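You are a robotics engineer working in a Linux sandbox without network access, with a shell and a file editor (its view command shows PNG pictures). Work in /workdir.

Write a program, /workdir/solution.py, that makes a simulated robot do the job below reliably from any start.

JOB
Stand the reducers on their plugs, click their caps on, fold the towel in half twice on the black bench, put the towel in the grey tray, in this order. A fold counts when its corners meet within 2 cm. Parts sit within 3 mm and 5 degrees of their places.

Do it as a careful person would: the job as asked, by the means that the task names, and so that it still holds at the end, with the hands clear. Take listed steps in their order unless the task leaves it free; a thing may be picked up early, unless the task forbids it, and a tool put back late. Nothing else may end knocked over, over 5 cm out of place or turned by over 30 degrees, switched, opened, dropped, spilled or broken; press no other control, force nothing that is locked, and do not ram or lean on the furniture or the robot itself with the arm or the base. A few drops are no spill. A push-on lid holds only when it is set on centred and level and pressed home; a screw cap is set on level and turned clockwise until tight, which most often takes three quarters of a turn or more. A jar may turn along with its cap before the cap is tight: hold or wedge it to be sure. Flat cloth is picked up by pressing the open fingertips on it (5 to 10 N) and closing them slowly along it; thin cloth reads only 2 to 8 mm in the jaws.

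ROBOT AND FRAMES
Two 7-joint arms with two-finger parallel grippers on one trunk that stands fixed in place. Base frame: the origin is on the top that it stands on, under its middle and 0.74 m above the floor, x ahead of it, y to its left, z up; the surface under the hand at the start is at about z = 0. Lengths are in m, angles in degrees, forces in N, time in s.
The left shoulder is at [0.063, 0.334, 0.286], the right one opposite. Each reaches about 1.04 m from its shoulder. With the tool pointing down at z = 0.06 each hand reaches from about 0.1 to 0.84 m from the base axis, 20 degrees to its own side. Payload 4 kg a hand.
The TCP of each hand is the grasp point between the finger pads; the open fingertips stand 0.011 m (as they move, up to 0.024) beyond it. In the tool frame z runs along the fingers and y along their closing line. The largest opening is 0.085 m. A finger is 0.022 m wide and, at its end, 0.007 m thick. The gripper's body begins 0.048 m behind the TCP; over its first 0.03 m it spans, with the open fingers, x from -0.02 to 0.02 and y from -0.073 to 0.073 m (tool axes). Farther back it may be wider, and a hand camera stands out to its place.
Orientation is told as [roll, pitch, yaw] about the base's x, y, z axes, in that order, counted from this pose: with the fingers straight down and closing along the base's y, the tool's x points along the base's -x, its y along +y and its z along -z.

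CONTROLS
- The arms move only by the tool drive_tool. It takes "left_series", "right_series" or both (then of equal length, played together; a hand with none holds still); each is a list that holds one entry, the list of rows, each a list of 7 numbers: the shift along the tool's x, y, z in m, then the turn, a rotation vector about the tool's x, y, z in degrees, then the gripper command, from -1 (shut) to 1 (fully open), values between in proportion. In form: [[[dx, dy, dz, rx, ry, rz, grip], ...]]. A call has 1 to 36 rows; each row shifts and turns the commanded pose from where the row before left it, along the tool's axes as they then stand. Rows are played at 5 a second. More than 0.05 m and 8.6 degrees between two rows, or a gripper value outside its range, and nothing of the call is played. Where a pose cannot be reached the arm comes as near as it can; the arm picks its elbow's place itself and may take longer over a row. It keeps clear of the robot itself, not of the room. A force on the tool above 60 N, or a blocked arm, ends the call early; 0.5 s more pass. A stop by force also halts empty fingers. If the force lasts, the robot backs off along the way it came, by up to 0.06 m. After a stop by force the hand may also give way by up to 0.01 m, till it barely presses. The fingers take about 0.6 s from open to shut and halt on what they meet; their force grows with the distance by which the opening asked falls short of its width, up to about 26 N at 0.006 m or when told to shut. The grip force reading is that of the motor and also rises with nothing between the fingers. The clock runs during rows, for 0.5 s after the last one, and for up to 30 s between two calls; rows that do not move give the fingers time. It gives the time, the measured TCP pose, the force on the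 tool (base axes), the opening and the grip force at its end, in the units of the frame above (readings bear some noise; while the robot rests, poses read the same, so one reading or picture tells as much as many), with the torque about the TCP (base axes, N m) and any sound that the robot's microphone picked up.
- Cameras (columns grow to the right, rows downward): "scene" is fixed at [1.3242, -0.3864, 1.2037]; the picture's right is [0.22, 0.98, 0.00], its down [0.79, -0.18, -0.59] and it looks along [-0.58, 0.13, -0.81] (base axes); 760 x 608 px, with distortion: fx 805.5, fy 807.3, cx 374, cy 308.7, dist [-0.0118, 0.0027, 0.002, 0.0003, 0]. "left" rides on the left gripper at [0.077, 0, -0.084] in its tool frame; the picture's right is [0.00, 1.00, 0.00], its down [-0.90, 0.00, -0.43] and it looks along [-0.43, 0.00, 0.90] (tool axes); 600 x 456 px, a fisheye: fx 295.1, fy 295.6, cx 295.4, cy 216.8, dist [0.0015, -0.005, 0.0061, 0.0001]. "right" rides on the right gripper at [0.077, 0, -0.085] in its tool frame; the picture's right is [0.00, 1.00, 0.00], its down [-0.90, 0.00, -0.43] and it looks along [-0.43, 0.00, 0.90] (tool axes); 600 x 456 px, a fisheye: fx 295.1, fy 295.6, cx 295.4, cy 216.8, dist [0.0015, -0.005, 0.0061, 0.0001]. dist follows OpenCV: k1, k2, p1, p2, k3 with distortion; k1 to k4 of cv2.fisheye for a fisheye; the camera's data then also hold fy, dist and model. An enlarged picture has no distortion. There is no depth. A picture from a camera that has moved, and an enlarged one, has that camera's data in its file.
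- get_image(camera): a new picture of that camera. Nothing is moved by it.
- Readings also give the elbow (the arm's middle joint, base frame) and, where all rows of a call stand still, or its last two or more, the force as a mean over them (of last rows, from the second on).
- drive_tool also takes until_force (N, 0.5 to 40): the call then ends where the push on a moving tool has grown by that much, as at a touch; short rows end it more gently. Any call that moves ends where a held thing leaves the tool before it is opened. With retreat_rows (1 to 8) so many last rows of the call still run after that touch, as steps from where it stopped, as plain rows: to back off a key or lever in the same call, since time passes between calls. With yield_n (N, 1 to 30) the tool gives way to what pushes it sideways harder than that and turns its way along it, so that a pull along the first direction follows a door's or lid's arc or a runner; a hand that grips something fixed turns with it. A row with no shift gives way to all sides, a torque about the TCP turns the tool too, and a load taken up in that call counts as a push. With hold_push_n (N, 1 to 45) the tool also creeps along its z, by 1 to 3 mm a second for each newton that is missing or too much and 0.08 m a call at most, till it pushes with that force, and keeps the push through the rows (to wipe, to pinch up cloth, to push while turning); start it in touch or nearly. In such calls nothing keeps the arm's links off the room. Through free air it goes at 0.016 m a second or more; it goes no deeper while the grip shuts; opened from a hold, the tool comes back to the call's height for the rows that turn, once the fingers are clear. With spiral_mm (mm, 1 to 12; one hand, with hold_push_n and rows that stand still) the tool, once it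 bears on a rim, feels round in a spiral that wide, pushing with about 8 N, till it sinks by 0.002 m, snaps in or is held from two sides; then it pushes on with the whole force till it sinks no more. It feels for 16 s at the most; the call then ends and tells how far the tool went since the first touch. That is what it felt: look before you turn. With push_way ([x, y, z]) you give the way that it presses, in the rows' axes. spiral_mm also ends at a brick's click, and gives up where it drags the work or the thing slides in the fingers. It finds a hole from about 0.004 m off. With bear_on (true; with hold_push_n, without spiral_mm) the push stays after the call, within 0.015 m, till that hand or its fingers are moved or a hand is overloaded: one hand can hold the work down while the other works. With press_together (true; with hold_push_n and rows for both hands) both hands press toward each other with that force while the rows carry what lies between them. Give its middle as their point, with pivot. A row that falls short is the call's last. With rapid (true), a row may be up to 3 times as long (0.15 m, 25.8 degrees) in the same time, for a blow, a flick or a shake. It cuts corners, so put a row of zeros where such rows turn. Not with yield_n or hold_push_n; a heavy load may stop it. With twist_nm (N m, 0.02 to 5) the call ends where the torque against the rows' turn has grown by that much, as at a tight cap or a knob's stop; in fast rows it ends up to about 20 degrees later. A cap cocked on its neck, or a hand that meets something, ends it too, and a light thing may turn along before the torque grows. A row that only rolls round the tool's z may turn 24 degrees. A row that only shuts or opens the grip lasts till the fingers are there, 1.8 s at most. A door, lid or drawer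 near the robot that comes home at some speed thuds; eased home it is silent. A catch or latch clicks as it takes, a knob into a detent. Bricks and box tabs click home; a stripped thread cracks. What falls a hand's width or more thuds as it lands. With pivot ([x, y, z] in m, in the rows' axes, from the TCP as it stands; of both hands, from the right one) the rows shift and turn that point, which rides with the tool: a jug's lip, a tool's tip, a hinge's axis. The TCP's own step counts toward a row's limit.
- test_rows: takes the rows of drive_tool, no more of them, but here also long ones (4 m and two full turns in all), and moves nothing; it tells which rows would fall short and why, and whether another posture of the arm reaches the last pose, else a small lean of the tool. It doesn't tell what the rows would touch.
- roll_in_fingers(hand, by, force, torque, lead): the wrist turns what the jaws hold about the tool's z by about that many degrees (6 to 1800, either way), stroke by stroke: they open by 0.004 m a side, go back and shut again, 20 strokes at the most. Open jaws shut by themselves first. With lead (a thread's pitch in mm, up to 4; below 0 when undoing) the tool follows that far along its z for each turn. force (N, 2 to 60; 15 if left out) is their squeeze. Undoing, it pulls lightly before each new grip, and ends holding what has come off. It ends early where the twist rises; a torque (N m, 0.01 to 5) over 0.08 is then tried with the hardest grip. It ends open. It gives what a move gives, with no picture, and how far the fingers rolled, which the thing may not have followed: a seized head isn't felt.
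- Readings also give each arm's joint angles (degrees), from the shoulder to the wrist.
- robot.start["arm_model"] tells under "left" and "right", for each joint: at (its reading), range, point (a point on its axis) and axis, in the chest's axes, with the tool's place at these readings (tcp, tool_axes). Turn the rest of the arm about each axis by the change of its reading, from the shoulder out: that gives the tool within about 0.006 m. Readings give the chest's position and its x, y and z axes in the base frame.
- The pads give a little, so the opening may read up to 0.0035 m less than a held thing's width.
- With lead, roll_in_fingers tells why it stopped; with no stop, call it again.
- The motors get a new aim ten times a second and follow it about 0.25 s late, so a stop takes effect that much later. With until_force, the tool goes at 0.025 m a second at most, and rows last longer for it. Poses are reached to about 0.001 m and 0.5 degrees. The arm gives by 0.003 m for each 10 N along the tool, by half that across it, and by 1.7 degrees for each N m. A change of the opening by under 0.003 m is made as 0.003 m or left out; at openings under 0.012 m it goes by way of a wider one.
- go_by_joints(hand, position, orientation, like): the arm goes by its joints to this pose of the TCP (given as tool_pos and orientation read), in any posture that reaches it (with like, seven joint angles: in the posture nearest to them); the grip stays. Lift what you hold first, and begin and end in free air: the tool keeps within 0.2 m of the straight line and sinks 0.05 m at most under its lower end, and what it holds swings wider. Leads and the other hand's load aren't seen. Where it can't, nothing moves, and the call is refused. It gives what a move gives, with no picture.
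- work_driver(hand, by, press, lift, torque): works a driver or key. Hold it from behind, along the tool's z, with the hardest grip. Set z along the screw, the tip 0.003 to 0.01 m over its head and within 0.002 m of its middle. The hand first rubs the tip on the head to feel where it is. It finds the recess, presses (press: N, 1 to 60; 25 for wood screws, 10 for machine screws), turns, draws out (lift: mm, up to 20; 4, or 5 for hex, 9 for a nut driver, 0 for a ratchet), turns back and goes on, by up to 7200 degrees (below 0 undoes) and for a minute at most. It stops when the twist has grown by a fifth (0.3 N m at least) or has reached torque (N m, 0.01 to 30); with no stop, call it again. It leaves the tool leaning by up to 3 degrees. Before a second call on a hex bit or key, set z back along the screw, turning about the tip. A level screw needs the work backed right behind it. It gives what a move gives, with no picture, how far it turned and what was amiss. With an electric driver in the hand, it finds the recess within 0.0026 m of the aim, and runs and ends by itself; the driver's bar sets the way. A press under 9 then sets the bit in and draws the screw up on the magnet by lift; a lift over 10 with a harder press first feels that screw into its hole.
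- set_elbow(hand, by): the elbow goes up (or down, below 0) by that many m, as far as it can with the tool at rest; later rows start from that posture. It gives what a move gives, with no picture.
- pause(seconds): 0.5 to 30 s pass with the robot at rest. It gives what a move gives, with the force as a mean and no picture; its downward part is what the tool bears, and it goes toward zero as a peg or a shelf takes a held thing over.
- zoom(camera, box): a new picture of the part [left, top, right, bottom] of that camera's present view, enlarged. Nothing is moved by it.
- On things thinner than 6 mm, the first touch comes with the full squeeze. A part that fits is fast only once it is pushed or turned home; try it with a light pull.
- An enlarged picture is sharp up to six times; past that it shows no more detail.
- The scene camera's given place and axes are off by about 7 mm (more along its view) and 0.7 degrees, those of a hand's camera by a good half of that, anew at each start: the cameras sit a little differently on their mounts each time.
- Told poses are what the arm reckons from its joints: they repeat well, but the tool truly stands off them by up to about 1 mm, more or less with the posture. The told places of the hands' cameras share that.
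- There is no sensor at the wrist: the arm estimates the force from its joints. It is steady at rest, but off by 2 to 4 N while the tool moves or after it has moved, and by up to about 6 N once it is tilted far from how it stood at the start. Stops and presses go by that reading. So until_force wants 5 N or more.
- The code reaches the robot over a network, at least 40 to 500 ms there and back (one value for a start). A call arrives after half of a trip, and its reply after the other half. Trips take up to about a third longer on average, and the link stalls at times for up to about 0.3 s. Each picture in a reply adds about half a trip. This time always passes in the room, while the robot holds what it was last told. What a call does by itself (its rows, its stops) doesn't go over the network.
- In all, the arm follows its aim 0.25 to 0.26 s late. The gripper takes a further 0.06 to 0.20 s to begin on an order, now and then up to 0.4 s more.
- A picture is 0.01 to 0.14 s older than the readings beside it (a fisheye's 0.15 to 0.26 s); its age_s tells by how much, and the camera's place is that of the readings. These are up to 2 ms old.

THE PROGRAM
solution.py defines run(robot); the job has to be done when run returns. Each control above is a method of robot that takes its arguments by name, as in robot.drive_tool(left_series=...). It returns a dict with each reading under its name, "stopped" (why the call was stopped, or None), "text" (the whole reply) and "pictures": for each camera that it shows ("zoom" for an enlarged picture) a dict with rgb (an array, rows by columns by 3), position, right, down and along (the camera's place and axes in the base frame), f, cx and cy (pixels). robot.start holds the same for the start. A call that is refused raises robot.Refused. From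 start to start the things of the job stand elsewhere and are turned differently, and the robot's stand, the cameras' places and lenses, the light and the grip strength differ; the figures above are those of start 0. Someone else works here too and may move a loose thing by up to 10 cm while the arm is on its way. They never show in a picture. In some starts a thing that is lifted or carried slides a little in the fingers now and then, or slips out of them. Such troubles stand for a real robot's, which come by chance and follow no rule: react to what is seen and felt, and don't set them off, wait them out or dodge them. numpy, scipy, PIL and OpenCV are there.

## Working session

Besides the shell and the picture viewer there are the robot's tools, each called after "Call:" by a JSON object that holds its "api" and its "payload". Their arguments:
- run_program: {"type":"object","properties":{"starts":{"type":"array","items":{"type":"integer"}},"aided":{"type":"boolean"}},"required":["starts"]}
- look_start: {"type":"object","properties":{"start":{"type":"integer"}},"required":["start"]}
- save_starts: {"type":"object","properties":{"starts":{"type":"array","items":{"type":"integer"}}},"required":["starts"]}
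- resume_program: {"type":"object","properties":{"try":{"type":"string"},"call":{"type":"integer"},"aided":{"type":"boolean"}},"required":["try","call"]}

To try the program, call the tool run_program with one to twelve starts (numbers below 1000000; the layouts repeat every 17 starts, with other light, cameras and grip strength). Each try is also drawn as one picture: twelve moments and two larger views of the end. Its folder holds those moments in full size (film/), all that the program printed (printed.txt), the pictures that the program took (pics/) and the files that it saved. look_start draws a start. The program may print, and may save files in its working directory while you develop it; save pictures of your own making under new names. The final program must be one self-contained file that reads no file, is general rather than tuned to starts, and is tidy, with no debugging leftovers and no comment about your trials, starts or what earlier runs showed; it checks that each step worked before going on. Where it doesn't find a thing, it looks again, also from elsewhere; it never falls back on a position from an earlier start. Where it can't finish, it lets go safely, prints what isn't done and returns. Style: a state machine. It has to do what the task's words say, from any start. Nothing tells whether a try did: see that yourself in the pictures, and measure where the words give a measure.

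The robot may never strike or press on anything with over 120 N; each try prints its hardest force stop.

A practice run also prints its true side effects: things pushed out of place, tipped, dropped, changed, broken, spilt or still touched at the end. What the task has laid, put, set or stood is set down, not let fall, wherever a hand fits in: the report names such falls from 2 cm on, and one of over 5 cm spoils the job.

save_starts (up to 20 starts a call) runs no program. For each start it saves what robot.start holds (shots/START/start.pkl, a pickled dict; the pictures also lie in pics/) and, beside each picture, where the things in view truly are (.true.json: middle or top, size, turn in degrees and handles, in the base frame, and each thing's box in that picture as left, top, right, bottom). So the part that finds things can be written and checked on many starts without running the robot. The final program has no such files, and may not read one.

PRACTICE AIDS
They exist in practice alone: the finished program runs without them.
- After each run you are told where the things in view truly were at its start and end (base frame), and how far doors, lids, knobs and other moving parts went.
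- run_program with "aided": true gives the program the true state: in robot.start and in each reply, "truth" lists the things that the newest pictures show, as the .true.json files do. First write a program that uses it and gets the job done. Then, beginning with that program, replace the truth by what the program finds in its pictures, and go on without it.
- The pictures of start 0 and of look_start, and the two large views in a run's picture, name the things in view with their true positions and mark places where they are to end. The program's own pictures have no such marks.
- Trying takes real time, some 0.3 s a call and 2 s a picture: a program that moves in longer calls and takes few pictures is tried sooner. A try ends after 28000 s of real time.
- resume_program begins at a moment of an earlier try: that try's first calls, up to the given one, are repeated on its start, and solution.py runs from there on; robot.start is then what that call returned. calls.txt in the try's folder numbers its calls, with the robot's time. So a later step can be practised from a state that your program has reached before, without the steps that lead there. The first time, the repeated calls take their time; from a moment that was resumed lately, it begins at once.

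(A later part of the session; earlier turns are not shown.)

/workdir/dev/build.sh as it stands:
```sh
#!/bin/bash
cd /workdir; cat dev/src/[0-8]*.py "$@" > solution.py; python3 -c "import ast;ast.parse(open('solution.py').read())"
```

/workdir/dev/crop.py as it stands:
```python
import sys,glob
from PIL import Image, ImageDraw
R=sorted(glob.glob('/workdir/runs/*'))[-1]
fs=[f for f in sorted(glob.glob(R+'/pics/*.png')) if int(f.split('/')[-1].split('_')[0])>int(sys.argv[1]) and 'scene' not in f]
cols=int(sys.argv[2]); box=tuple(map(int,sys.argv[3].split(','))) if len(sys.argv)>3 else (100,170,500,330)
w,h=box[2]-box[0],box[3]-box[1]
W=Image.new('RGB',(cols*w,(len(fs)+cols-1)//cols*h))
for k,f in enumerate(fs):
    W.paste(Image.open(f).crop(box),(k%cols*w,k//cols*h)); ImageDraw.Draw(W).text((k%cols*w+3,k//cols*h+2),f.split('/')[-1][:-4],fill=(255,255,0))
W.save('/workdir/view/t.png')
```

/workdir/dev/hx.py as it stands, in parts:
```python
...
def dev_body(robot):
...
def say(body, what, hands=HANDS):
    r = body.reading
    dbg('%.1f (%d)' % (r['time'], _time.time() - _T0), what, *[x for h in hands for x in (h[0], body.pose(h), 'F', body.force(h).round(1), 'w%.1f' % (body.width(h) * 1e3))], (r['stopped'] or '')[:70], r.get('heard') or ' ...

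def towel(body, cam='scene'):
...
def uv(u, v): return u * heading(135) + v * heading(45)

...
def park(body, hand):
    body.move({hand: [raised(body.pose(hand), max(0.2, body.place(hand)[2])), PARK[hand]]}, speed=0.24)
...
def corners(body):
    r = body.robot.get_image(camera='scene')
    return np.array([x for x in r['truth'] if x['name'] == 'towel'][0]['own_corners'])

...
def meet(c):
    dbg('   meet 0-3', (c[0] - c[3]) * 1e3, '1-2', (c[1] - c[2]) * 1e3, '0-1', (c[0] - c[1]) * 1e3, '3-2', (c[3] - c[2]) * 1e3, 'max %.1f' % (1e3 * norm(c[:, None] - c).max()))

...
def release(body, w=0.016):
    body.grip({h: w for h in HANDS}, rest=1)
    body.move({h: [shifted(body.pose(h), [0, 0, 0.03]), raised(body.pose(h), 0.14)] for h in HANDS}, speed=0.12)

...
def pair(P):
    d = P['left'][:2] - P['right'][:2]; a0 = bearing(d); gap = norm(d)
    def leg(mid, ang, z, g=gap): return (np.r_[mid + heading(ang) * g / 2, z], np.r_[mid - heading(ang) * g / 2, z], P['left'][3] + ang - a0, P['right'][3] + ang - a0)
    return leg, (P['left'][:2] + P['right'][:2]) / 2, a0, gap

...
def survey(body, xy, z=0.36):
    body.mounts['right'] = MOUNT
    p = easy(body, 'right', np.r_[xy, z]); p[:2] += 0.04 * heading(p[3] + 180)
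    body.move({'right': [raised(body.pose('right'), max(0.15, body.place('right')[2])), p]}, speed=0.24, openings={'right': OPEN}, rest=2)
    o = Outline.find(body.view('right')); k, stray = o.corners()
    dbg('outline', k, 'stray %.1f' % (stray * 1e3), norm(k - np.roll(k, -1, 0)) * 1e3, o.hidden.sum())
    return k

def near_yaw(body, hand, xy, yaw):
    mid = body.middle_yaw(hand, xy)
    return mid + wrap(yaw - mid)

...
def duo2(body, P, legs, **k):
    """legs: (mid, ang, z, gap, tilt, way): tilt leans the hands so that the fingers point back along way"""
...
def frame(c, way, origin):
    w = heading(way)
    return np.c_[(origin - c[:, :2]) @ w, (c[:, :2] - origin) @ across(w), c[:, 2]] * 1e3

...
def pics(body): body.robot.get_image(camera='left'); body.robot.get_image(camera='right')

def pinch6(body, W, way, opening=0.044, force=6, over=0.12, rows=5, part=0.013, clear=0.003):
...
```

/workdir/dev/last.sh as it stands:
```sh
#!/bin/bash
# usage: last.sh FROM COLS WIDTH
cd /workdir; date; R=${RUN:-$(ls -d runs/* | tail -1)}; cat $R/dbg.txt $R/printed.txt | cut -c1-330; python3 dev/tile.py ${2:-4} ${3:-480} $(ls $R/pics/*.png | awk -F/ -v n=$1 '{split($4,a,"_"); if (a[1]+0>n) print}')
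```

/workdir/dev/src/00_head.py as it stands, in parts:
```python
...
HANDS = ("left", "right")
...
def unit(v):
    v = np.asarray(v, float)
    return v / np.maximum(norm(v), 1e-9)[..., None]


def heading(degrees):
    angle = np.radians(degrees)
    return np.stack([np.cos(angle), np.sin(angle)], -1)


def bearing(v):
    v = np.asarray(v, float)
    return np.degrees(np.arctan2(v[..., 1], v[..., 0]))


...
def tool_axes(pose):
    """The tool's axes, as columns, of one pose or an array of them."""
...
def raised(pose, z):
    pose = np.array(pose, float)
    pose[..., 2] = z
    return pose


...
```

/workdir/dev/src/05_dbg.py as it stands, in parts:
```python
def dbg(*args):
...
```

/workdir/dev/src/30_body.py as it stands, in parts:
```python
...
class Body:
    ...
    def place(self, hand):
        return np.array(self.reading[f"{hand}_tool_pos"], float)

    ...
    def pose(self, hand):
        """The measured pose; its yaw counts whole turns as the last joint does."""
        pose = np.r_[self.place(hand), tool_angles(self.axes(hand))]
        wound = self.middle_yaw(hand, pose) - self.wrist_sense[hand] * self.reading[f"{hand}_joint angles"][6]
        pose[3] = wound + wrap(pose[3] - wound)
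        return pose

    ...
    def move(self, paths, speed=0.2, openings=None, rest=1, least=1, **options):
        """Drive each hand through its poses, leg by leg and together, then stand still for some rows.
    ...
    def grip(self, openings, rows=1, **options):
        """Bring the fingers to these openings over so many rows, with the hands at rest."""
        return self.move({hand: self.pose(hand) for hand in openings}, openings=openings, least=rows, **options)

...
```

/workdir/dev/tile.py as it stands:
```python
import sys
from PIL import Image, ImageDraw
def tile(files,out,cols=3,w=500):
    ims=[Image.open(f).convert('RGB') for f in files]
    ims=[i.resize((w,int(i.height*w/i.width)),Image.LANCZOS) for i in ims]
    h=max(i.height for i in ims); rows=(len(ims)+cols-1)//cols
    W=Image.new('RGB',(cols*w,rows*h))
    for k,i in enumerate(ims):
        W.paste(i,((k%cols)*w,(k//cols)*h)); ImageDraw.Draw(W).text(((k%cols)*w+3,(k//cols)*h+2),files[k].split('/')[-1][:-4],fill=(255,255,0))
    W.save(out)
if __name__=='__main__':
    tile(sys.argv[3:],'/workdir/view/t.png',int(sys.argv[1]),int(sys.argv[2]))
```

Call:
{"api": "resume_program", "payload": {"try": "033_start1", "call": 418, "aided": true}}

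```text
start 1: the program ran to its end; ended at 678 s after 27 calls; force stops 0; side effects: none; picture: runs/036_start1/film.png
truly, at the start (base frame, m): large reducer middle [0.919, -0.383, 0.023], turned 167.0 degrees; large reducer middle [0.763, -0.408, 0.023], turned -86.0 degrees; large reducer middle [0.711, -0.279, 0.023], turned 152.0 degrees; small reducer middle [0.845, -0.304, 0.02], turned -171.0 degrees; small reducer middle [0.821, -0.53, 0.02], turned 50.0 degrees; small reducer middle [0.766, -0.215, 0.02], turned -1.0 degrees; red dust cap middle [0.618, -0.243, 0.006], turned 142.0 degrees; red dust cap middle [0.638, -0.123, 0.006], turned -48.0 degrees; red dust cap middle [0.502, -0.314, 0.006], turned -46.0 degrees; yellow dust cap middle [0.463, -0.251, 0.006], turned -55.0 degrees; yellow dust cap middle [0.492, -0.057, 0.006], turned 88.0 degrees; yellow dust cap middle [0.571, -0.158, 0.006], turned 57.0 degrees; towel middle [0.381, -0.154, 0.027], its own corners [[0.456, -0.217, 0.001], [0.369, -0.261, 0.001], [0.374, -0.218, 0.033], [0.412, -0.032, 0.001]], 22% lying open; black bench top [0.376, -0.26, 0.0], turned 135.0 degrees; towel tray top [0.229, 0.1, 0.004], turned 139.0 degrees; fittings leaflet middle [0.471, -0.613, 0.133], turned 149.0 degrees
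truly, at the end (base frame, m): large reducer middle [0.682, -0.521, 0.035], turned 127.0 degrees; large reducer middle [0.629, -0.467, 0.035], turned -85.0 degrees; large reducer middle [0.576, -0.414, 0.035], turned 139.0 degrees; small reducer middle [0.68, -0.416, 0.032], turned -173.0 degrees; small reducer middle [0.733, -0.469, 0.032], turned 76.0 degrees; small reducer middle [0.626, -0.363, 0.032], turned 2.0 degrees; red dust cap middle [0.629, -0.467, 0.054], turned 147.0 degrees; red dust cap middle [0.682, -0.521, 0.054], turned -58.0 degrees; red dust cap middle [0.576, -0.414, 0.054], turned -14.0 degrees; yellow dust cap middle [0.626, -0.363, 0.049], turned -54.0 degrees; yellow dust cap middle [0.733, -0.469, 0.049], turned 90.0 degrees; yellow dust cap middle [0.68, -0.417, 0.05], turned 70.0 degrees; towel middle [0.435, -0.133, 0.006], its own corners [[0.486, -0.023, 0.001], [0.458, -0.026, 0.002], [0.484, -0.031, 0.002], [0.498, -0.043, 0.01]], 28% lying open; black bench top [0.376, -0.26, 0.0], turned 135.0 degrees; towel tray top [0.229, 0.1, 0.004], turned 139.0 degrees; grey tray middle [0.229, 0.1, 0.013], turned 139.0 degrees
```

```bash
cd /workdir; ./dev/last.sh 475 >/tmp/o; cat /tmp/o; python3 dev/crop.py 475 4 160,90,440,300; tail -2 $(ls -d runs/* | tail -1)/calls.txt | cut -c1-100
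```

```text
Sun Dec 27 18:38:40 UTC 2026
pressed [24.4 23.7] [6.2 8.1] [44.7 44.7]
part [26.6 26.1] [7.1 5.5] [10.7 11.2] [[-17.8 -2.2] [19.6 -1.7] [19.2 -2.6] [-17.8 -2.2]]
risen [29.1 31.0] [-1.0 1.4] [10.5 10.7]
shut [29.4 31.5] [-0.500 1.3] [3.2 3.2] [[-20.0 -2.4] [19.0 -0.391] [19.2 -2.6] [-19.6 -1.5]]
hang [[7.0 -93.5 44.0] [-0.005 -95.3 49.0] [8.6 -88.8 38.0] [13.4 -72.4 37.0]]
hang [[196.2 -93.4 34.0] [183.2 -94.6 38.0] [198.5 -88.9 30.0] [203.4 -70.8 26.0]] laid [[124.7 -96.8 1.0] [97.6 -98.5 2.0] [121.5 -90.3 2.0] [133.1 -75.0 10.0]]
free [[124.7 -96.8 1.0] [96.6 -98.7 2.0] [121.3 -89.3 2.0] [133.1 -75.0 10.0]]
   meet 0-3 [-12.0 20.0 -9.0] 1-2 [-26.0 5.0 0.000] 0-1 [28.0 3.0 -1.0] 3-2 [14.0 -12.0 8.0] max 44.2
444 677.8 s get_image
445 678.0 s get_image
```

View /workdir/view/t.png

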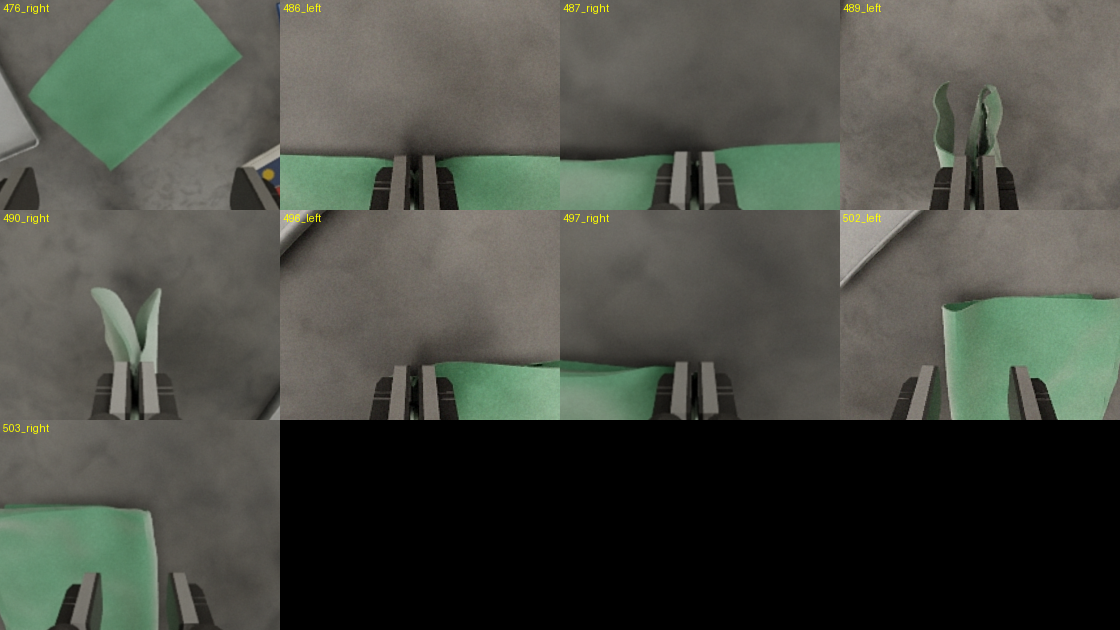

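```bash
cd /workdir; cat > dev/e23.py <<'E'

def run(robot):
    body = dev_body(robot)
    k = np.array([[0.234, -0.208], [0.515, -0.307], [0.580, -0.120], [0.303, -0.019]])
    side = unit(k[2] - k[1]); a = bearing(side); way = a + 90; w = heading(way); d = 0.028
    W = {'left': (k[2] + d * w - 0.008 * side, near_yaw(body, 'left', k[2], a + 180)), 'right': (k[1] + d * w + 0.012 * side, near_yaw(body, 'right', k[1], a))}
    P = pinch6(body, W, way, over=0.2); pics(body)
    leg, mid, a0, gap = pair(P)
    def show(n): dbg(n, frame(corners(body), way + 180, mid)[[0, 3, 2, 1]].T.round())
    show('pinched')
    D = (corners(body)[1, :2] - mid) @ w; fold = D - 0.146; dbg('D', D)
    def go(legs, **k): return duo2(body, P, [(mid + w * s, a0, z, gap, t, way) for s, z, t in legs], **k)
    go([(0.01, 0.02, 0), (fold, 0.092, 0)], speed=0.08); show('apex'); pics(body)
    go([(fold + 0.05, 0.075, 0), (fold + 0.088, 0.032, 0)], speed=0.08); show('end'); pics(body)
    body.grip({h: 0.075 for h in HANDS}, rest=1); show('open'); pics(body)
    body.move({h: raised(body.pose(h), 0.14) for h in HANDS}); show('free'); meet(corners(body)); pics(body)
E
./dev/build.sh dev/hx.py dev/e23.py
```

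```text
(no output)
```

Call:
{"api": "resume_program", "payload": {"try": "033_start1", "call": 418, "aided": true}}

```text
start 1: the program ran to its end; ended at 675 s after 30 calls; force stops 0; side effects: none; picture: runs/037_start1/film.png
truly, at the start (base frame, m): large reducer middle [0.919, -0.383, 0.023], turned 167.0 degrees; large reducer middle [0.763, -0.408, 0.023], turned -86.0 degrees; large reducer middle [0.711, -0.279, 0.023], turned 152.0 degrees; small reducer middle [0.845, -0.304, 0.02], turned -171.0 degrees; small reducer middle [0.821, -0.53, 0.02], turned 50.0 degrees; small reducer middle [0.766, -0.215, 0.02], turned -1.0 degrees; red dust cap middle [0.618, -0.243, 0.006], turned 142.0 degrees; red dust cap middle [0.638, -0.123, 0.006], turned -48.0 degrees; red dust cap middle [0.502, -0.314, 0.006], turned -46.0 degrees; yellow dust cap middle [0.463, -0.251, 0.006], turned -55.0 degrees; yellow dust cap middle [0.492, -0.057, 0.006], turned 88.0 degrees; yellow dust cap middle [0.571, -0.158, 0.006], turned 57.0 degrees; towel middle [0.381, -0.154, 0.027], its own corners [[0.456, -0.217, 0.001], [0.369, -0.261, 0.001], [0.374, -0.218, 0.033], [0.412, -0.032, 0.001]], 22% lying open; black bench top [0.376, -0.26, 0.0], turned 135.0 degrees; towel tray top [0.229, 0.1, 0.004], turned 139.0 degrees; fittings leaflet middle [0.471, -0.613, 0.133], turned 149.0 degrees
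truly, at the end (base frame, m): large reducer middle [0.682, -0.521, 0.035], turned 127.0 degrees; large reducer middle [0.629, -0.467, 0.035], turned -85.0 degrees; large reducer middle [0.576, -0.414, 0.035], turned 139.0 degrees; small reducer middle [0.68, -0.416, 0.032], turned -173.0 degrees; small reducer middle [0.733, -0.469, 0.032], turned 76.0 degrees; small reducer middle [0.626, -0.363, 0.032], turned 2.0 degrees; red dust cap middle [0.629, -0.467, 0.054], turned 147.0 degrees; red dust cap middle [0.682, -0.521, 0.054], turned -58.0 degrees; red dust cap middle [0.576, -0.414, 0.054], turned -14.0 degrees; yellow dust cap middle [0.626, -0.363, 0.049], turned -54.0 degrees; yellow dust cap middle [0.733, -0.469, 0.049], turned 90.0 degrees; yellow dust cap middle [0.68, -0.417, 0.05], turned 70.0 degrees; towel middle [0.395, -0.139, 0.006], its own corners [[0.411, -0.054, 0.006], [0.32, -0.017, 0.001], [0.312, -0.025, 0.001], [0.578, -0.127, 0.007]], 42% lying open; black bench top [0.376, -0.26, 0.0], turned 135.0 degrees; towel tray top [0.229, 0.1, 0.004], turned 139.0 degrees; grey tray middle [0.229, 0.1, 0.013], turned 139.0 degrees
```

```bash
cd /workdir; ./dev/last.sh 475 >/tmp/o; cat /tmp/o; python3 dev/crop.py 475 4 130,90,470,300; tail -2 $(ls -d runs/* | tail -1)/calls.txt | cut -c1-100
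```

```text
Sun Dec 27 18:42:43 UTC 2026
pressed [24.3 24.1] [6.6 6.8] [44.7 44.5]
part [26.8 26.4] [7.0 5.9] [10.0 11.2] [[-19.0 -2.9] [14.7 -9.4] [11.3 -7.1] [0.288 -2.2]]
risen [29.2 30.0] [0.200 0.700] [9.2 13.2]
shut [29.4 30.0] [0.400 0.800] [2.0 0.000] [[-25.0 -1.9] [14.7 -9.4] [10.3 -6.8] [0.576 -4.4]]
pinched [[-2.0 -24.0 257.0 252.0] [98.0 87.0 98.0 108.0] [2.0 7.0 1.0 1.0]]
D 0.252
apex [[105.0 -27.0 257.0 252.0] [98.0 90.0 98.0 108.0] [89.0 7.0 1.0 1.0]]
end [[193.0 -28.0 257.0 252.0] [97.0 89.0 98.0 108.0] [29.0 7.0 1.0 1.0]]
open [[154.0 -28.0 257.0 252.0] [103.0 89.0 98.0 108.0] [6.0 7.0 1.0 1.0]]
free [[154.0 -28.0 257.0 252.0] [103.0 89.0 98.0 108.0] [6.0 7.0 1.0 1.0]]
   meet 0-3 [-167.0 73.0 -1.0] 1-2 [8.0 8.0 0.000] 0-1 [91.0 -37.0 5.0] 3-2 [266.0 -102.0 6.0] max 284.9
447 674.3 s get_image
448 674.4 s get_image
```

View /workdir/view/t.png

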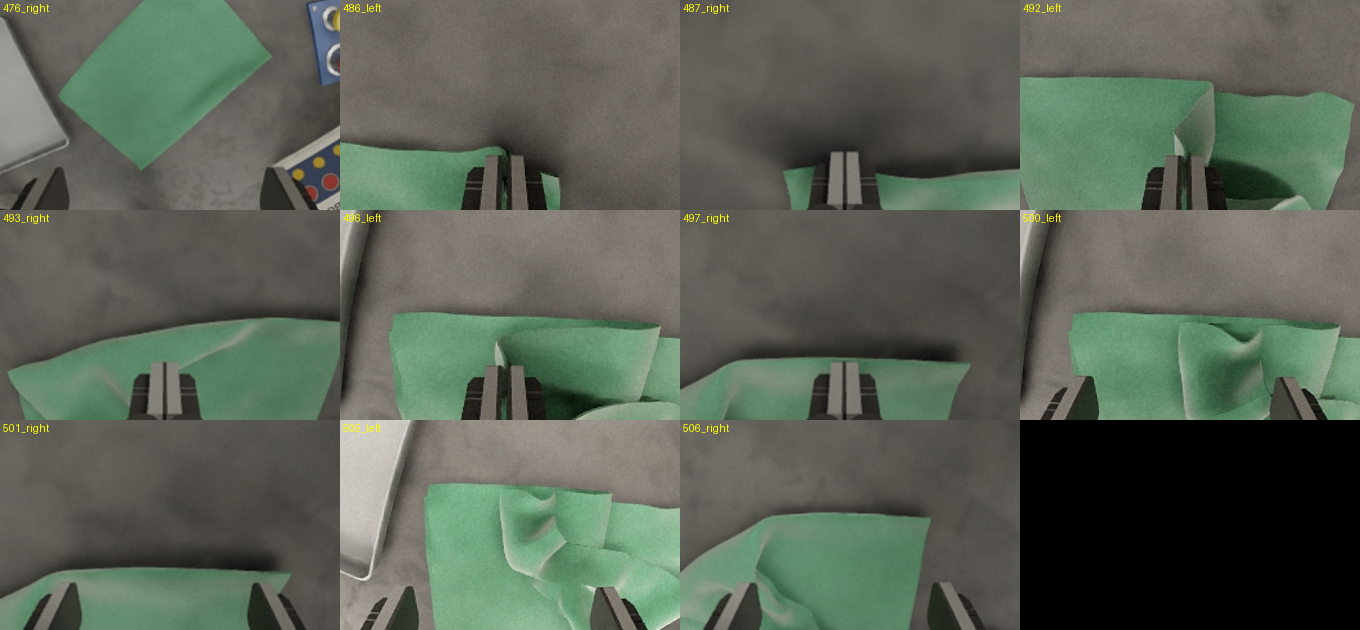

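```bash
cd /workdir; cat > dev/e22.py <<'E'

def run(robot):
    body = dev_body(robot)
    P = {h: body.pose(h) for h in HANDS}
    leg, mid, a0, gap = pair(P)
    ang = 100; H = 0.132
    for name, way, g, t, t1, speed in [('reverse', 10, 0.002, 0, 0, 0.1), ('fwd35', 190, 0.002, -35, -15, 0.1), ('fwd60', 190, 0.002, -60, -20, 0.1), ('fast', 190, 0.002, 0, 0, 0.24), ('fwd50 rev', 10, 0.002, -50, -20, 0.1)]:
        w = heading(way); end = np.array([0.47, -0.14]) + 0.06 * w
        def show(n): dbg(n, frame(corners(body), way, end)[[0, 3, 2, 1]].T.round())
        def go(legs, **k):
            paths = {h: [] for h in HANDS}
            for s, z, tilt in legs:
                for h, sg in (('left', 1), ('right', -1)):
                    p = np.r_[end - w * s + sg * heading(ang) * (gap + g) / 2, z, P[h][3], 0, abs(tilt)]
                    if (tool_axes(p)[:2, 2] @ w) * tilt > 0: p[5] *= -1
                    p[:3] -= tool_axes(p)[:, 2] * 0.024
                    paths[h].append(p)
            body.move(paths, **k)
        go([(0.17, H + 0.03, t)], speed=0.12, rest=2); show(name + ' hang'); say(body, ''); body.robot.get_image(camera='left')
        go([(0.13, H - 0.02, t), (0.04, 0.04, t), (0, 0.010, t1)], speed=speed)
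        show('   laid'); body.robot.get_image(camera='left')
        go([(0.12, H + 0.02, 0)], speed=0.15, rest=0)
E
./dev/build.sh dev/hx.py dev/e22.py; sed -n '432,436p' runs/036_start1/calls.txt
```

```text
432 666.1 s get_image
433 666.2 s get_image
434 669.5 s drive_tool
435 669.6 s get_image
436 673.7 s drive_tool
```

Call:
{"api": "resume_program", "payload": {"try": "036_start1", "call": 434, "aided": true}}

```text
start 1: the program ran to its end; ended at 704 s after 35 calls; force stops 0; side effects: glass cloth is still touched; picture: runs/038_start1/film.png
truly, at the start (base frame, m): large reducer middle [0.919, -0.383, 0.023], turned 167.0 degrees; large reducer middle [0.763, -0.408, 0.023], turned -86.0 degrees; large reducer middle [0.711, -0.279, 0.023], turned 152.0 degrees; small reducer middle [0.845, -0.304, 0.02], turned -171.0 degrees; small reducer middle [0.821, -0.53, 0.02], turned 50.0 degrees; small reducer middle [0.766, -0.215, 0.02], turned -1.0 degrees; red dust cap middle [0.618, -0.243, 0.006], turned 142.0 degrees; red dust cap middle [0.638, -0.123, 0.006], turned -48.0 degrees; red dust cap middle [0.502, -0.314, 0.006], turned -46.0 degrees; yellow dust cap middle [0.463, -0.251, 0.006], turned -55.0 degrees; yellow dust cap middle [0.492, -0.057, 0.006], turned 88.0 degrees; yellow dust cap middle [0.571, -0.158, 0.006], turned 57.0 degrees; towel middle [0.381, -0.154, 0.027], its own corners [[0.456, -0.217, 0.001], [0.369, -0.261, 0.001], [0.374, -0.218, 0.033], [0.412, -0.032, 0.001]], 22% lying open; black bench top [0.376, -0.26, 0.0], turned 135.0 degrees; towel tray top [0.229, 0.1, 0.004], turned 139.0 degrees; fittings leaflet middle [0.471, -0.613, 0.133], turned 149.0 degrees
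truly, at the end (base frame, m): large reducer middle [0.682, -0.521, 0.035], turned 127.0 degrees; large reducer middle [0.629, -0.467, 0.035], turned -85.0 degrees; large reducer middle [0.576, -0.414, 0.035], turned 139.0 degrees; small reducer middle [0.68, -0.416, 0.032], turned -173.0 degrees; small reducer middle [0.733, -0.469, 0.032], turned 76.0 degrees; small reducer middle [0.626, -0.363, 0.032], turned 2.0 degrees; red dust cap middle [0.629, -0.467, 0.054], turned 147.0 degrees; red dust cap middle [0.682, -0.521, 0.054], turned -58.0 degrees; red dust cap middle [0.576, -0.414, 0.054], turned -14.0 degrees; yellow dust cap middle [0.626, -0.363, 0.049], turned -54.0 degrees; yellow dust cap middle [0.733, -0.469, 0.049], turned 90.0 degrees; yellow dust cap middle [0.68, -0.417, 0.05], turned 70.0 degrees; towel middle [0.433, -0.183, 0.071], its own corners [[0.408, -0.059, 0.026], [0.391, -0.06, 0.025], [0.524, -0.174, 0.001], [0.529, -0.192, 0.008]], 16% lying open; black bench top [0.376, -0.26, 0.0], turned 135.0 degrees; towel tray top [0.229, 0.1, 0.004], turned 139.0 degrees; grey tray middle [0.229, 0.1, 0.013], turned 139.0 degrees
```

```bash
cd /workdir; ./dev/last.sh 492 >/tmp/o; cat /tmp/o; python3 dev/crop.py 492 6 190,90,410,290; tail -2 $(ls -d runs/* | tail -1)/calls.txt | cut -c1-100
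```

```text
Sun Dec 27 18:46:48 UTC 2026
reverse hang [[163.0 159.0 163.0 183.0] [93.0 70.0 89.0 94.0] [35.0 27.0 32.0 39.0]]
672.3 (47)  l [0.346 -0.067 0.187 279.9 -0.200 0.300] F [0.700 -1.4 1.5] w3.2 r [0.378 -0.251 0.186 99.8 0.200 0.100] F [0.300 2.0 1.8] w3.2  
   laid [[56.0 72.0 95.0 121.0] [89.0 75.0 90.0 93.0] [1.0 10.0 1.0 1.0]]
fwd35 hang [[142.0 152.0 139.0 127.0] [-93.0 -68.0 -87.0 -94.0] [39.0 28.0 29.0 42.0]]
681.5 (78)  l [0.541 -0.033 0.180 279.6 0.208 28.2] F [-1.4 -1.5 -0.100] w3.2 r [0.586 -0.215 0.180 99.7 -0.000 -30.6] F [0.000 0.700 -0.400] w3.2  
   laid [[126.0 142.0 129.0 112.0] [-95.0 -79.0 -91.0 -98.0] [9.0 3.0 1.0 5.0]]
fwd60 hang [[147.0 157.0 148.0 134.0] [-94.0 -68.0 -86.0 -96.0] [33.0 21.0 24.0 37.0]]
688.2 (102)  l [0.545 -0.031 0.175 280.2 -0.104 28.6] F [0.400 -1.4 -0.500] w2.7 r [0.581 -0.215 0.174 99.6 -0.105 -31.4] F [-0.700 1.3 -0.600] w3.2  
   laid [[146.0 157.0 147.0 133.0] [-95.0 -68.0 -84.0 -94.0] [32.0 20.0 21.0 33.0]]
fast hang [[180.0 172.0 161.0 165.0] [-89.0 -12.0 -20.0 -90.0] [39.0 11.0 1.0 36.0]]
693.0 (119)  l [0.562 -0.029 0.186 279.4 0.200 -0.100] F [-0.600 -0.500 -0.400] w2.7 r [0.595 -0.213 0.187 99.9 -0.200 0.200] F [-0.900 0.000 0.600] w3.2  
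   laid [[119.0 185.0 172.0 99.0] [-96.0 11.0 -6.0 -96.0] [1.0 8.0 3.0 4.0]]
fwd50 rev hang [[96.0 1.0 4.0 112.0] [93.0 -57.0 -38.0 92.0] [40.0 8.0 1.0 32.0]]
700.0 (145)  l [0.374 -0.062 0.178 279.7 -0.107 -37.3] F [-0.800 0.400 0.900] w2.7 r [0.423 -0.243 0.176 100.1 0.317 32.4] F [-0.800 2.7 0.600] w3.2  
   laid [[99.0 1.0 4.0 112.0] [85.0 -57.0 -38.0 83.0] [27.0 8.0 1.0 15.0]]
468 701.3 s get_image
469 703.5 s drive_tool
```

View /workdir/view/t.png

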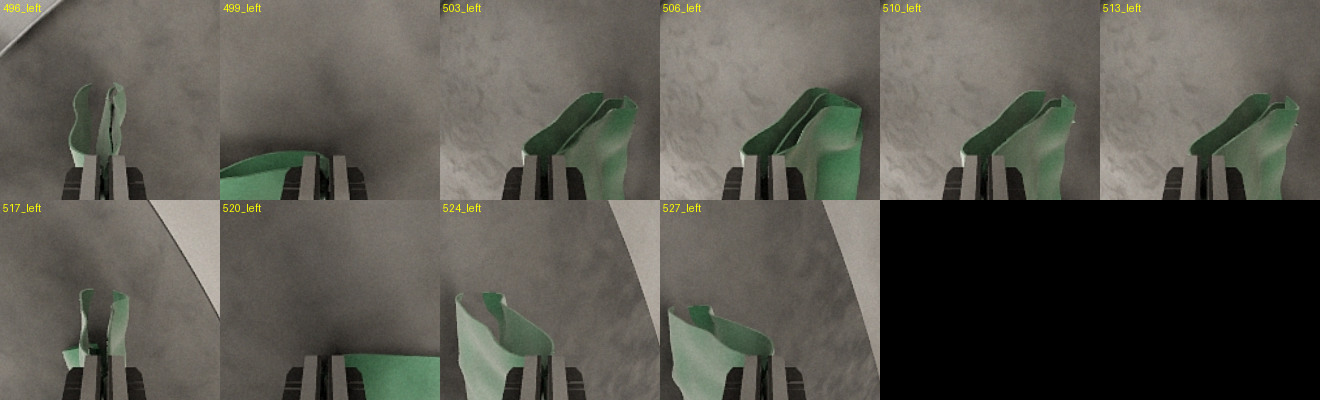

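```bash
cd /workdir; cat > dev/e24.py <<'E'

def run(robot):
    body = dev_body(robot)
    P = {h: body.pose(h) for h in HANDS}
    leg, mid, a0, gap = pair(P)
    way = 225; u = -0.40
    def show(n): dbg(n, frame(corners(body), way, (body.place('left') + body.place('right'))[:2] / 2)[[0, 3, 2, 1]].T.round())
    def go(legs, g=0.001, **k): return duo2(body, P, [(uv(u, v), 135, z, gap + g, 0, way) for v, z in legs], **k)
    for z in (0.012, 0.03):
        go([(0.48, 0.16)], speed=0.12, rest=0)
        go([(0.48, z)], speed=0.12, rest=2); show('hang'); say(body, ''); pics(body)
        go([(0.39, z)], speed=0.08, rest=0); show('mid'); pics(body)
        go([(0.26, z), (0.24, 0.01)], speed=0.08); show('laid'); pics(body)
    release(body, 0.03); show('free'); pics(body); meet(corners(body))
E
./dev/build.sh dev/hx.py dev/e24.py
```

```text
(no output)
```

Call:
{"api": "resume_program", "payload": {"try": "034_start1", "call": 434, "aided": true}}

```text
start 1: the program ran to its end; ended at 696 s after 32 calls; force stops 0; side effects: none; picture: runs/039_start1/film.png
truly, at the start (base frame, m): large reducer middle [0.919, -0.383, 0.023], turned 167.0 degrees; large reducer middle [0.763, -0.408, 0.023], turned -86.0 degrees; large reducer middle [0.711, -0.279, 0.023], turned 152.0 degrees; small reducer middle [0.845, -0.304, 0.02], turned -171.0 degrees; small reducer middle [0.821, -0.53, 0.02], turned 50.0 degrees; small reducer middle [0.766, -0.215, 0.02], turned -1.0 degrees; red dust cap middle [0.618, -0.243, 0.006], turned 142.0 degrees; red dust cap middle [0.638, -0.123, 0.006], turned -48.0 degrees; red dust cap middle [0.502, -0.314, 0.006], turned -46.0 degrees; yellow dust cap middle [0.463, -0.251, 0.006], turned -55.0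 degrees; yellow dust cap middle [0.492, -0.057, 0.006], turned 88.0 degrees; yellow dust cap middle [0.571, -0.158, 0.006], turned 57.0 degrees; towel middle [0.381, -0.154, 0.027], its own corners [[0.456, -0.217, 0.001], [0.369, -0.261, 0.001], [0.374, -0.218, 0.033], [0.412, -0.032, 0.001]], 22% lying open; black bench top [0.376, -0.26, 0.0], turned 135.0 degrees; towel tray top [0.229, 0.1, 0.004], turned 139.0 degrees; fittings leaflet middle [0.471, -0.613, 0.133], turned 149.0 degrees
truly, at the end (base frame, m): large reducer middle [0.682, -0.521, 0.035], turned 127.0 degrees; large reducer middle [0.629, -0.467, 0.035], turned -85.0 degrees; large reducer middle [0.576, -0.414, 0.035], turned 139.0 degrees; small reducer middle [0.68, -0.416, 0.032], turned -173.0 degrees; small reducer middle [0.733, -0.469, 0.032], turned 76.0 degrees; small reducer middle [0.626, -0.363, 0.032], turned 2.0 degrees; red dust cap middle [0.629, -0.467, 0.054], turned 147.0 degrees; red dust cap middle [0.682, -0.521, 0.054], turned -58.0 degrees; red dust cap middle [0.576, -0.414, 0.054], turned -14.0 degrees; yellow dust cap middle [0.626, -0.363, 0.049], turned -54.0 degrees; yellow dust cap middle [0.733, -0.469, 0.049], turned 90.0 degrees; yellow dust cap middle [0.68, -0.417, 0.05], turned 70.0 degrees; towel middle [0.532, -0.074, 0.006], its own corners [[0.467, 0.048, 0.001], [0.473, 0.046, 0.001], [0.652, -0.003, 0.002], [0.649, -0.004, 0.006]], 35% lying open; black bench top [0.376, -0.26, 0.0], turned 135.0 degrees; towel tray top [0.229, 0.1, 0.004], turned 139.0 degrees; grey tray middle [0.229, 0.1, 0.013], turned 139.0 degrees
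```

```bash
cd /workdir; ./dev/last.sh 492 >/tmp/o; cat /tmp/o; python3 dev/crop.py 492 4 170,110,530,290; tail -2 $(ls -d runs/* | tail -1)/calls.txt | cut -c1-100
```

```text
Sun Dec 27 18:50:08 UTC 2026
hang [[19.0 17.0 10.0 -5.0] [-101.0 -82.0 -94.0 -100.0] [-114.0 -115.0 -119.0 -113.0]]
674.3 (22)  l [0.558 0.120 0.036 314.7 0.300 -0.200] F [2.7 -2.4 0.000] w3.2 r [0.685 -0.006 0.035 134.5 -0.100 0.000] F [-2.7 2.7 2.0] w3.2  
mid [[92.0 84.0 75.0 73.0] [-101.0 -83.0 -94.0 -95.0] [-44.0 -56.0 -60.0 -60.0]]
laid [[126.0 130.0 133.0 128.0] [-99.0 -82.0 -93.0 -97.0] [5.0 13.0 5.0 4.0]]
hang [[11.0 27.0 18.0 11.0] [-98.0 57.0 54.0 -92.0] [-95.0 -181.0 -185.0 -99.0]]
685.9 (66)  l [0.559 0.120 0.055 314.4 0.100 -0.200] F [2.3 -2.1 1.1] w2.5 r [0.686 -0.007 0.054 134.5 0.100 -0.200] F [-2.0 2.7 0.900] w3.2  
mid [[83.0 99.0 88.0 86.0] [-98.0 74.0 74.0 -92.0] [-51.0 -132.0 -138.0 -54.0]]
laid [[124.0 212.0 215.0 128.0] [-102.0 65.0 67.0 -96.0] [1.0 7.0 4.0 1.0]]
free [[124.0 216.0 219.0 127.0] [-104.0 62.0 63.0 -98.0] [1.0 6.0 2.0 1.0]]
   meet 0-3 [-182.0 52.0 -5.0] 1-2 [-179.0 49.0 -1.0] 0-1 [-6.0 2.0 0.000] 3-2 [-3.0 -1.0 4.0] max 191.9
465 695.6 s get_image
466 695.7 s get_image
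```

View /workdir/view/t.png

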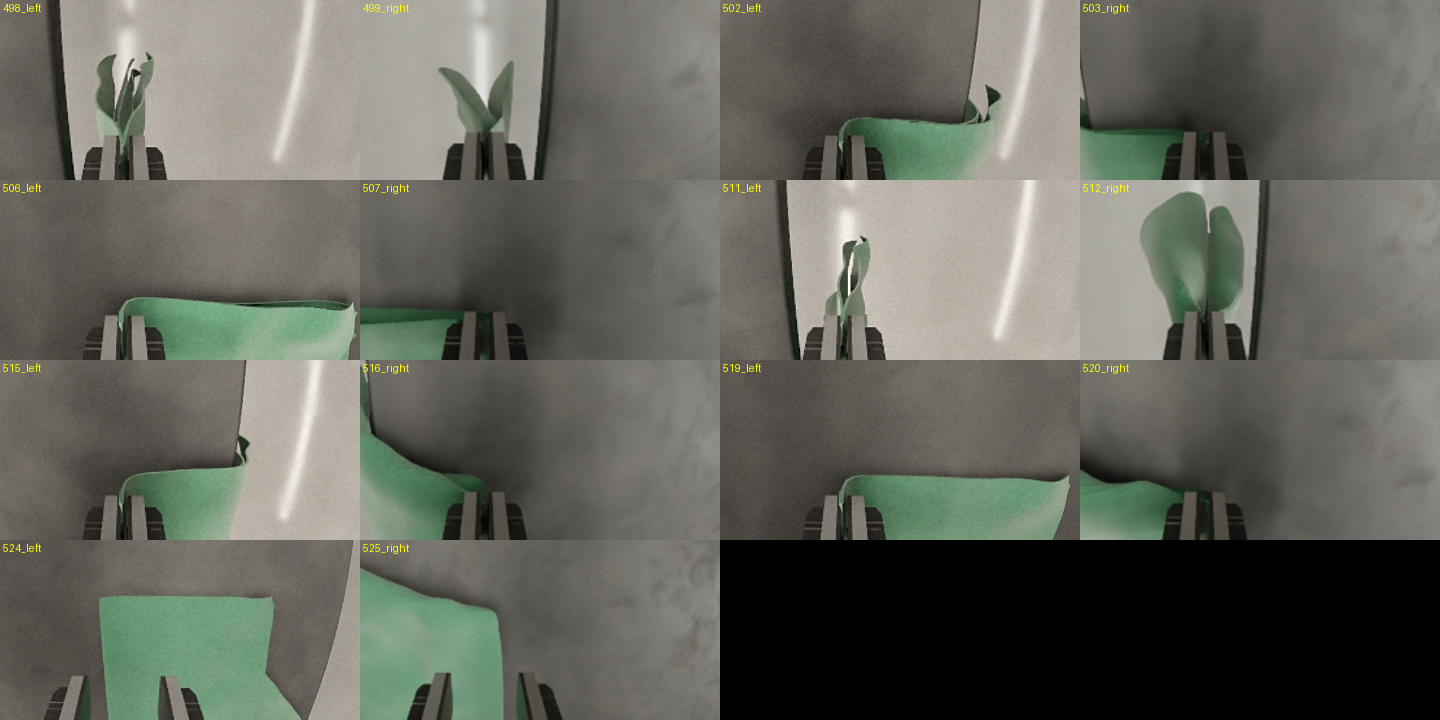

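```bash
cd /workdir; cat > dev/e25.py <<'E'

def run(robot):
    body = dev_body(robot)
    k = np.array([[0.234, -0.208], [0.515, -0.307], [0.580, -0.120], [0.303, -0.019]])
    m = [(k[0] + k[1]) / 2, (k[2] + k[3]) / 2]
    m.sort(key=lambda p: -p[1])
    side = unit(m[0] - m[1]); a = bearing(side)
    W = {'left': (m[0] - 0.017 * side, near_yaw(body, 'left', m[0], a + 180)), 'right': (m[1] + 0.012 * side, near_yaw(body, 'right', m[1], a))}
    P = pinch6(body, W, a + 90, over=0.2, opening=0.052, part=0.014, clear=0.002); pics(body)
    leg, mid, a0, gap = pair(P)
    duo2(body, P, [(mid, a0, 0.15, gap, 0, 0)], speed=0.12, rest=0)
    way = 225; u = -0.38
    def show(n): dbg(n, frame(corners(body), way, (body.place('left') + body.place('right'))[:2] / 2)[[0, 3, 2, 1]].T.round())
    def go(legs, g=0.0, **k): return duo2(body, P, [(uv(u, v), 135, z, gap + g, 0, way) for v, z in legs], **k)
    go([(0.48, 0.15), (0.48, 0.012)], speed=0.15, rest=1); show('hang')
    go([(0.27, 0.012), (0.25, 0.008)], speed=0.08); show('laid'); pics(body)
    release(body, 0.04); show('free'); pics(body); meet(towel(body))
    park(body, 'left'); survey(body, uv(u, 0.3), 0.22)
E
./dev/build.sh dev/hx.py dev/e25.py
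```

```text
(no output)
```

Call:
{"api": "resume_program", "payload": {"try": "033_start1", "call": 418, "aided": true}}

```text
start 1: the program ran to its end; ended at 688 s after 27 calls; force stops 0; side effects: none; picture: runs/040_start1/film.png
truly, at the start (base frame, m): large reducer middle [0.919, -0.383, 0.023], turned 167.0 degrees; large reducer middle [0.763, -0.408, 0.023], turned -86.0 degrees; large reducer middle [0.711, -0.279, 0.023], turned 152.0 degrees; small reducer middle [0.845, -0.304, 0.02], turned -171.0 degrees; small reducer middle [0.821, -0.53, 0.02], turned 50.0 degrees; small reducer middle [0.766, -0.215, 0.02], turned -1.0 degrees; red dust cap middle [0.618, -0.243, 0.006], turned 142.0 degrees; red dust cap middle [0.638, -0.123, 0.006], turned -48.0 degrees; red dust cap middle [0.502, -0.314, 0.006], turned -46.0 degrees; yellow dust cap middle [0.463, -0.251, 0.006], turned -55.0 degrees; yellow dust cap middle [0.492, -0.057, 0.006], turned 88.0 degrees; yellow dust cap middle [0.571, -0.158, 0.006], turned 57.0 degrees; towel middle [0.381, -0.154, 0.027], its own corners [[0.456, -0.217, 0.001], [0.369, -0.261, 0.001], [0.374, -0.218, 0.033], [0.412, -0.032, 0.001]], 22% lying open; black bench top [0.376, -0.26, 0.0], turned 135.0 degrees; towel tray top [0.229, 0.1, 0.004], turned 139.0 degrees; fittings leaflet middle [0.471, -0.613, 0.133], turned 149.0 degrees
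truly, at the end (base frame, m): large reducer middle [0.682, -0.521, 0.035], turned 127.0 degrees; large reducer middle [0.629, -0.467, 0.035], turned -85.0 degrees; large reducer middle [0.576, -0.414, 0.035], turned 139.0 degrees; small reducer middle [0.68, -0.416, 0.032], turned -173.0 degrees; small reducer middle [0.733, -0.469, 0.032], turned 76.0 degrees; small reducer middle [0.626, -0.363, 0.032], turned 2.0 degrees; red dust cap middle [0.629, -0.467, 0.054], turned 147.0 degrees; red dust cap middle [0.682, -0.521, 0.054], turned -58.0 degrees; red dust cap middle [0.576, -0.414, 0.054], turned -14.0 degrees; yellow dust cap middle [0.626, -0.363, 0.049], turned -54.0 degrees; yellow dust cap middle [0.733, -0.469, 0.049], turned 90.0 degrees; yellow dust cap middle [0.68, -0.417, 0.05], turned 70.0 degrees; towel middle [0.482, -0.046, 0.005], its own corners [[0.46, 0.071, 0.007], [0.464, 0.056, 0.002], [0.467, 0.067, 0.004], [0.469, 0.06, 0.012]], 26% lying open; black bench top [0.376, -0.26, 0.0], turned 135.0 degrees; towel tray top [0.229, 0.1, 0.004], turned 139.0 degrees; grey tray middle [0.229, 0.1, 0.013], turned 139.0 degrees
```

```bash
cd /workdir; ./dev/last.sh 475 >/tmp/o; cat /tmp/o; python3 dev/crop.py 475 4 150,50,530,300; tail -2 $(ls -d runs/* | tail -1)/calls.txt | cut -c1-100
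```

```text
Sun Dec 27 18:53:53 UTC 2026
pressed [23.0 22.4] [6.1 5.5] [52.7 52.7]
part [26.8 26.0] [7.6 6.6] [10.5 10.5] [[-21.9 -1.8] [24.0 -1.1] [23.7 -2.1] [-20.6 -1.2]]
risen [28.0 29.3] [-0.200 1.2] [10.0 10.0]
shut [28.3 29.6] [-1.3 1.7] [3.5 3.2] [[-20.2 -0.215] [19.9 -0.727] [20.5 -2.0] [-19.9 0.727]]
hang [[17.0 16.0 8.0 -3.0] [-105.0 -87.0 -92.0 -100.0] [-113.0 -113.0 -120.0 -112.0]]
laid [[126.0 125.0 128.0 119.0] [-106.0 -92.0 -99.0 -92.0] [6.0 12.0 3.0 1.0]]
free [[125.0 124.0 128.0 118.0] [-106.0 -92.0 -98.0 -92.0] [7.0 12.0 4.0 2.0]]
  towel [[0.460 0.071 0.007] [0.464 0.056 0.002] [0.467 0.067 0.004] [0.469 0.060 0.012]] sides [0.016 0.012 0.011 0.015] diag [0.009 0.012] {'centre': [0.482, -0.046, 0.005], 'top_z': 0.024, 'lies_open': 0.26}
   meet 0-3 [-9.0 11.0 -5.0] 1-2 [-3.0 -11.0 -2.0] 0-1 [-4.0 15.0 5.0] 3-2 [2.0 -7.0 8.0] max 16.3
outline [[0.350 -0.032] [0.493 -0.173] [0.601 -0.068] [0.461 0.071]] stray 4.7 [200.5 150.7 197.7 151.6] 0
444 688.1 s drive_tool
445 688.2 s get_image
```

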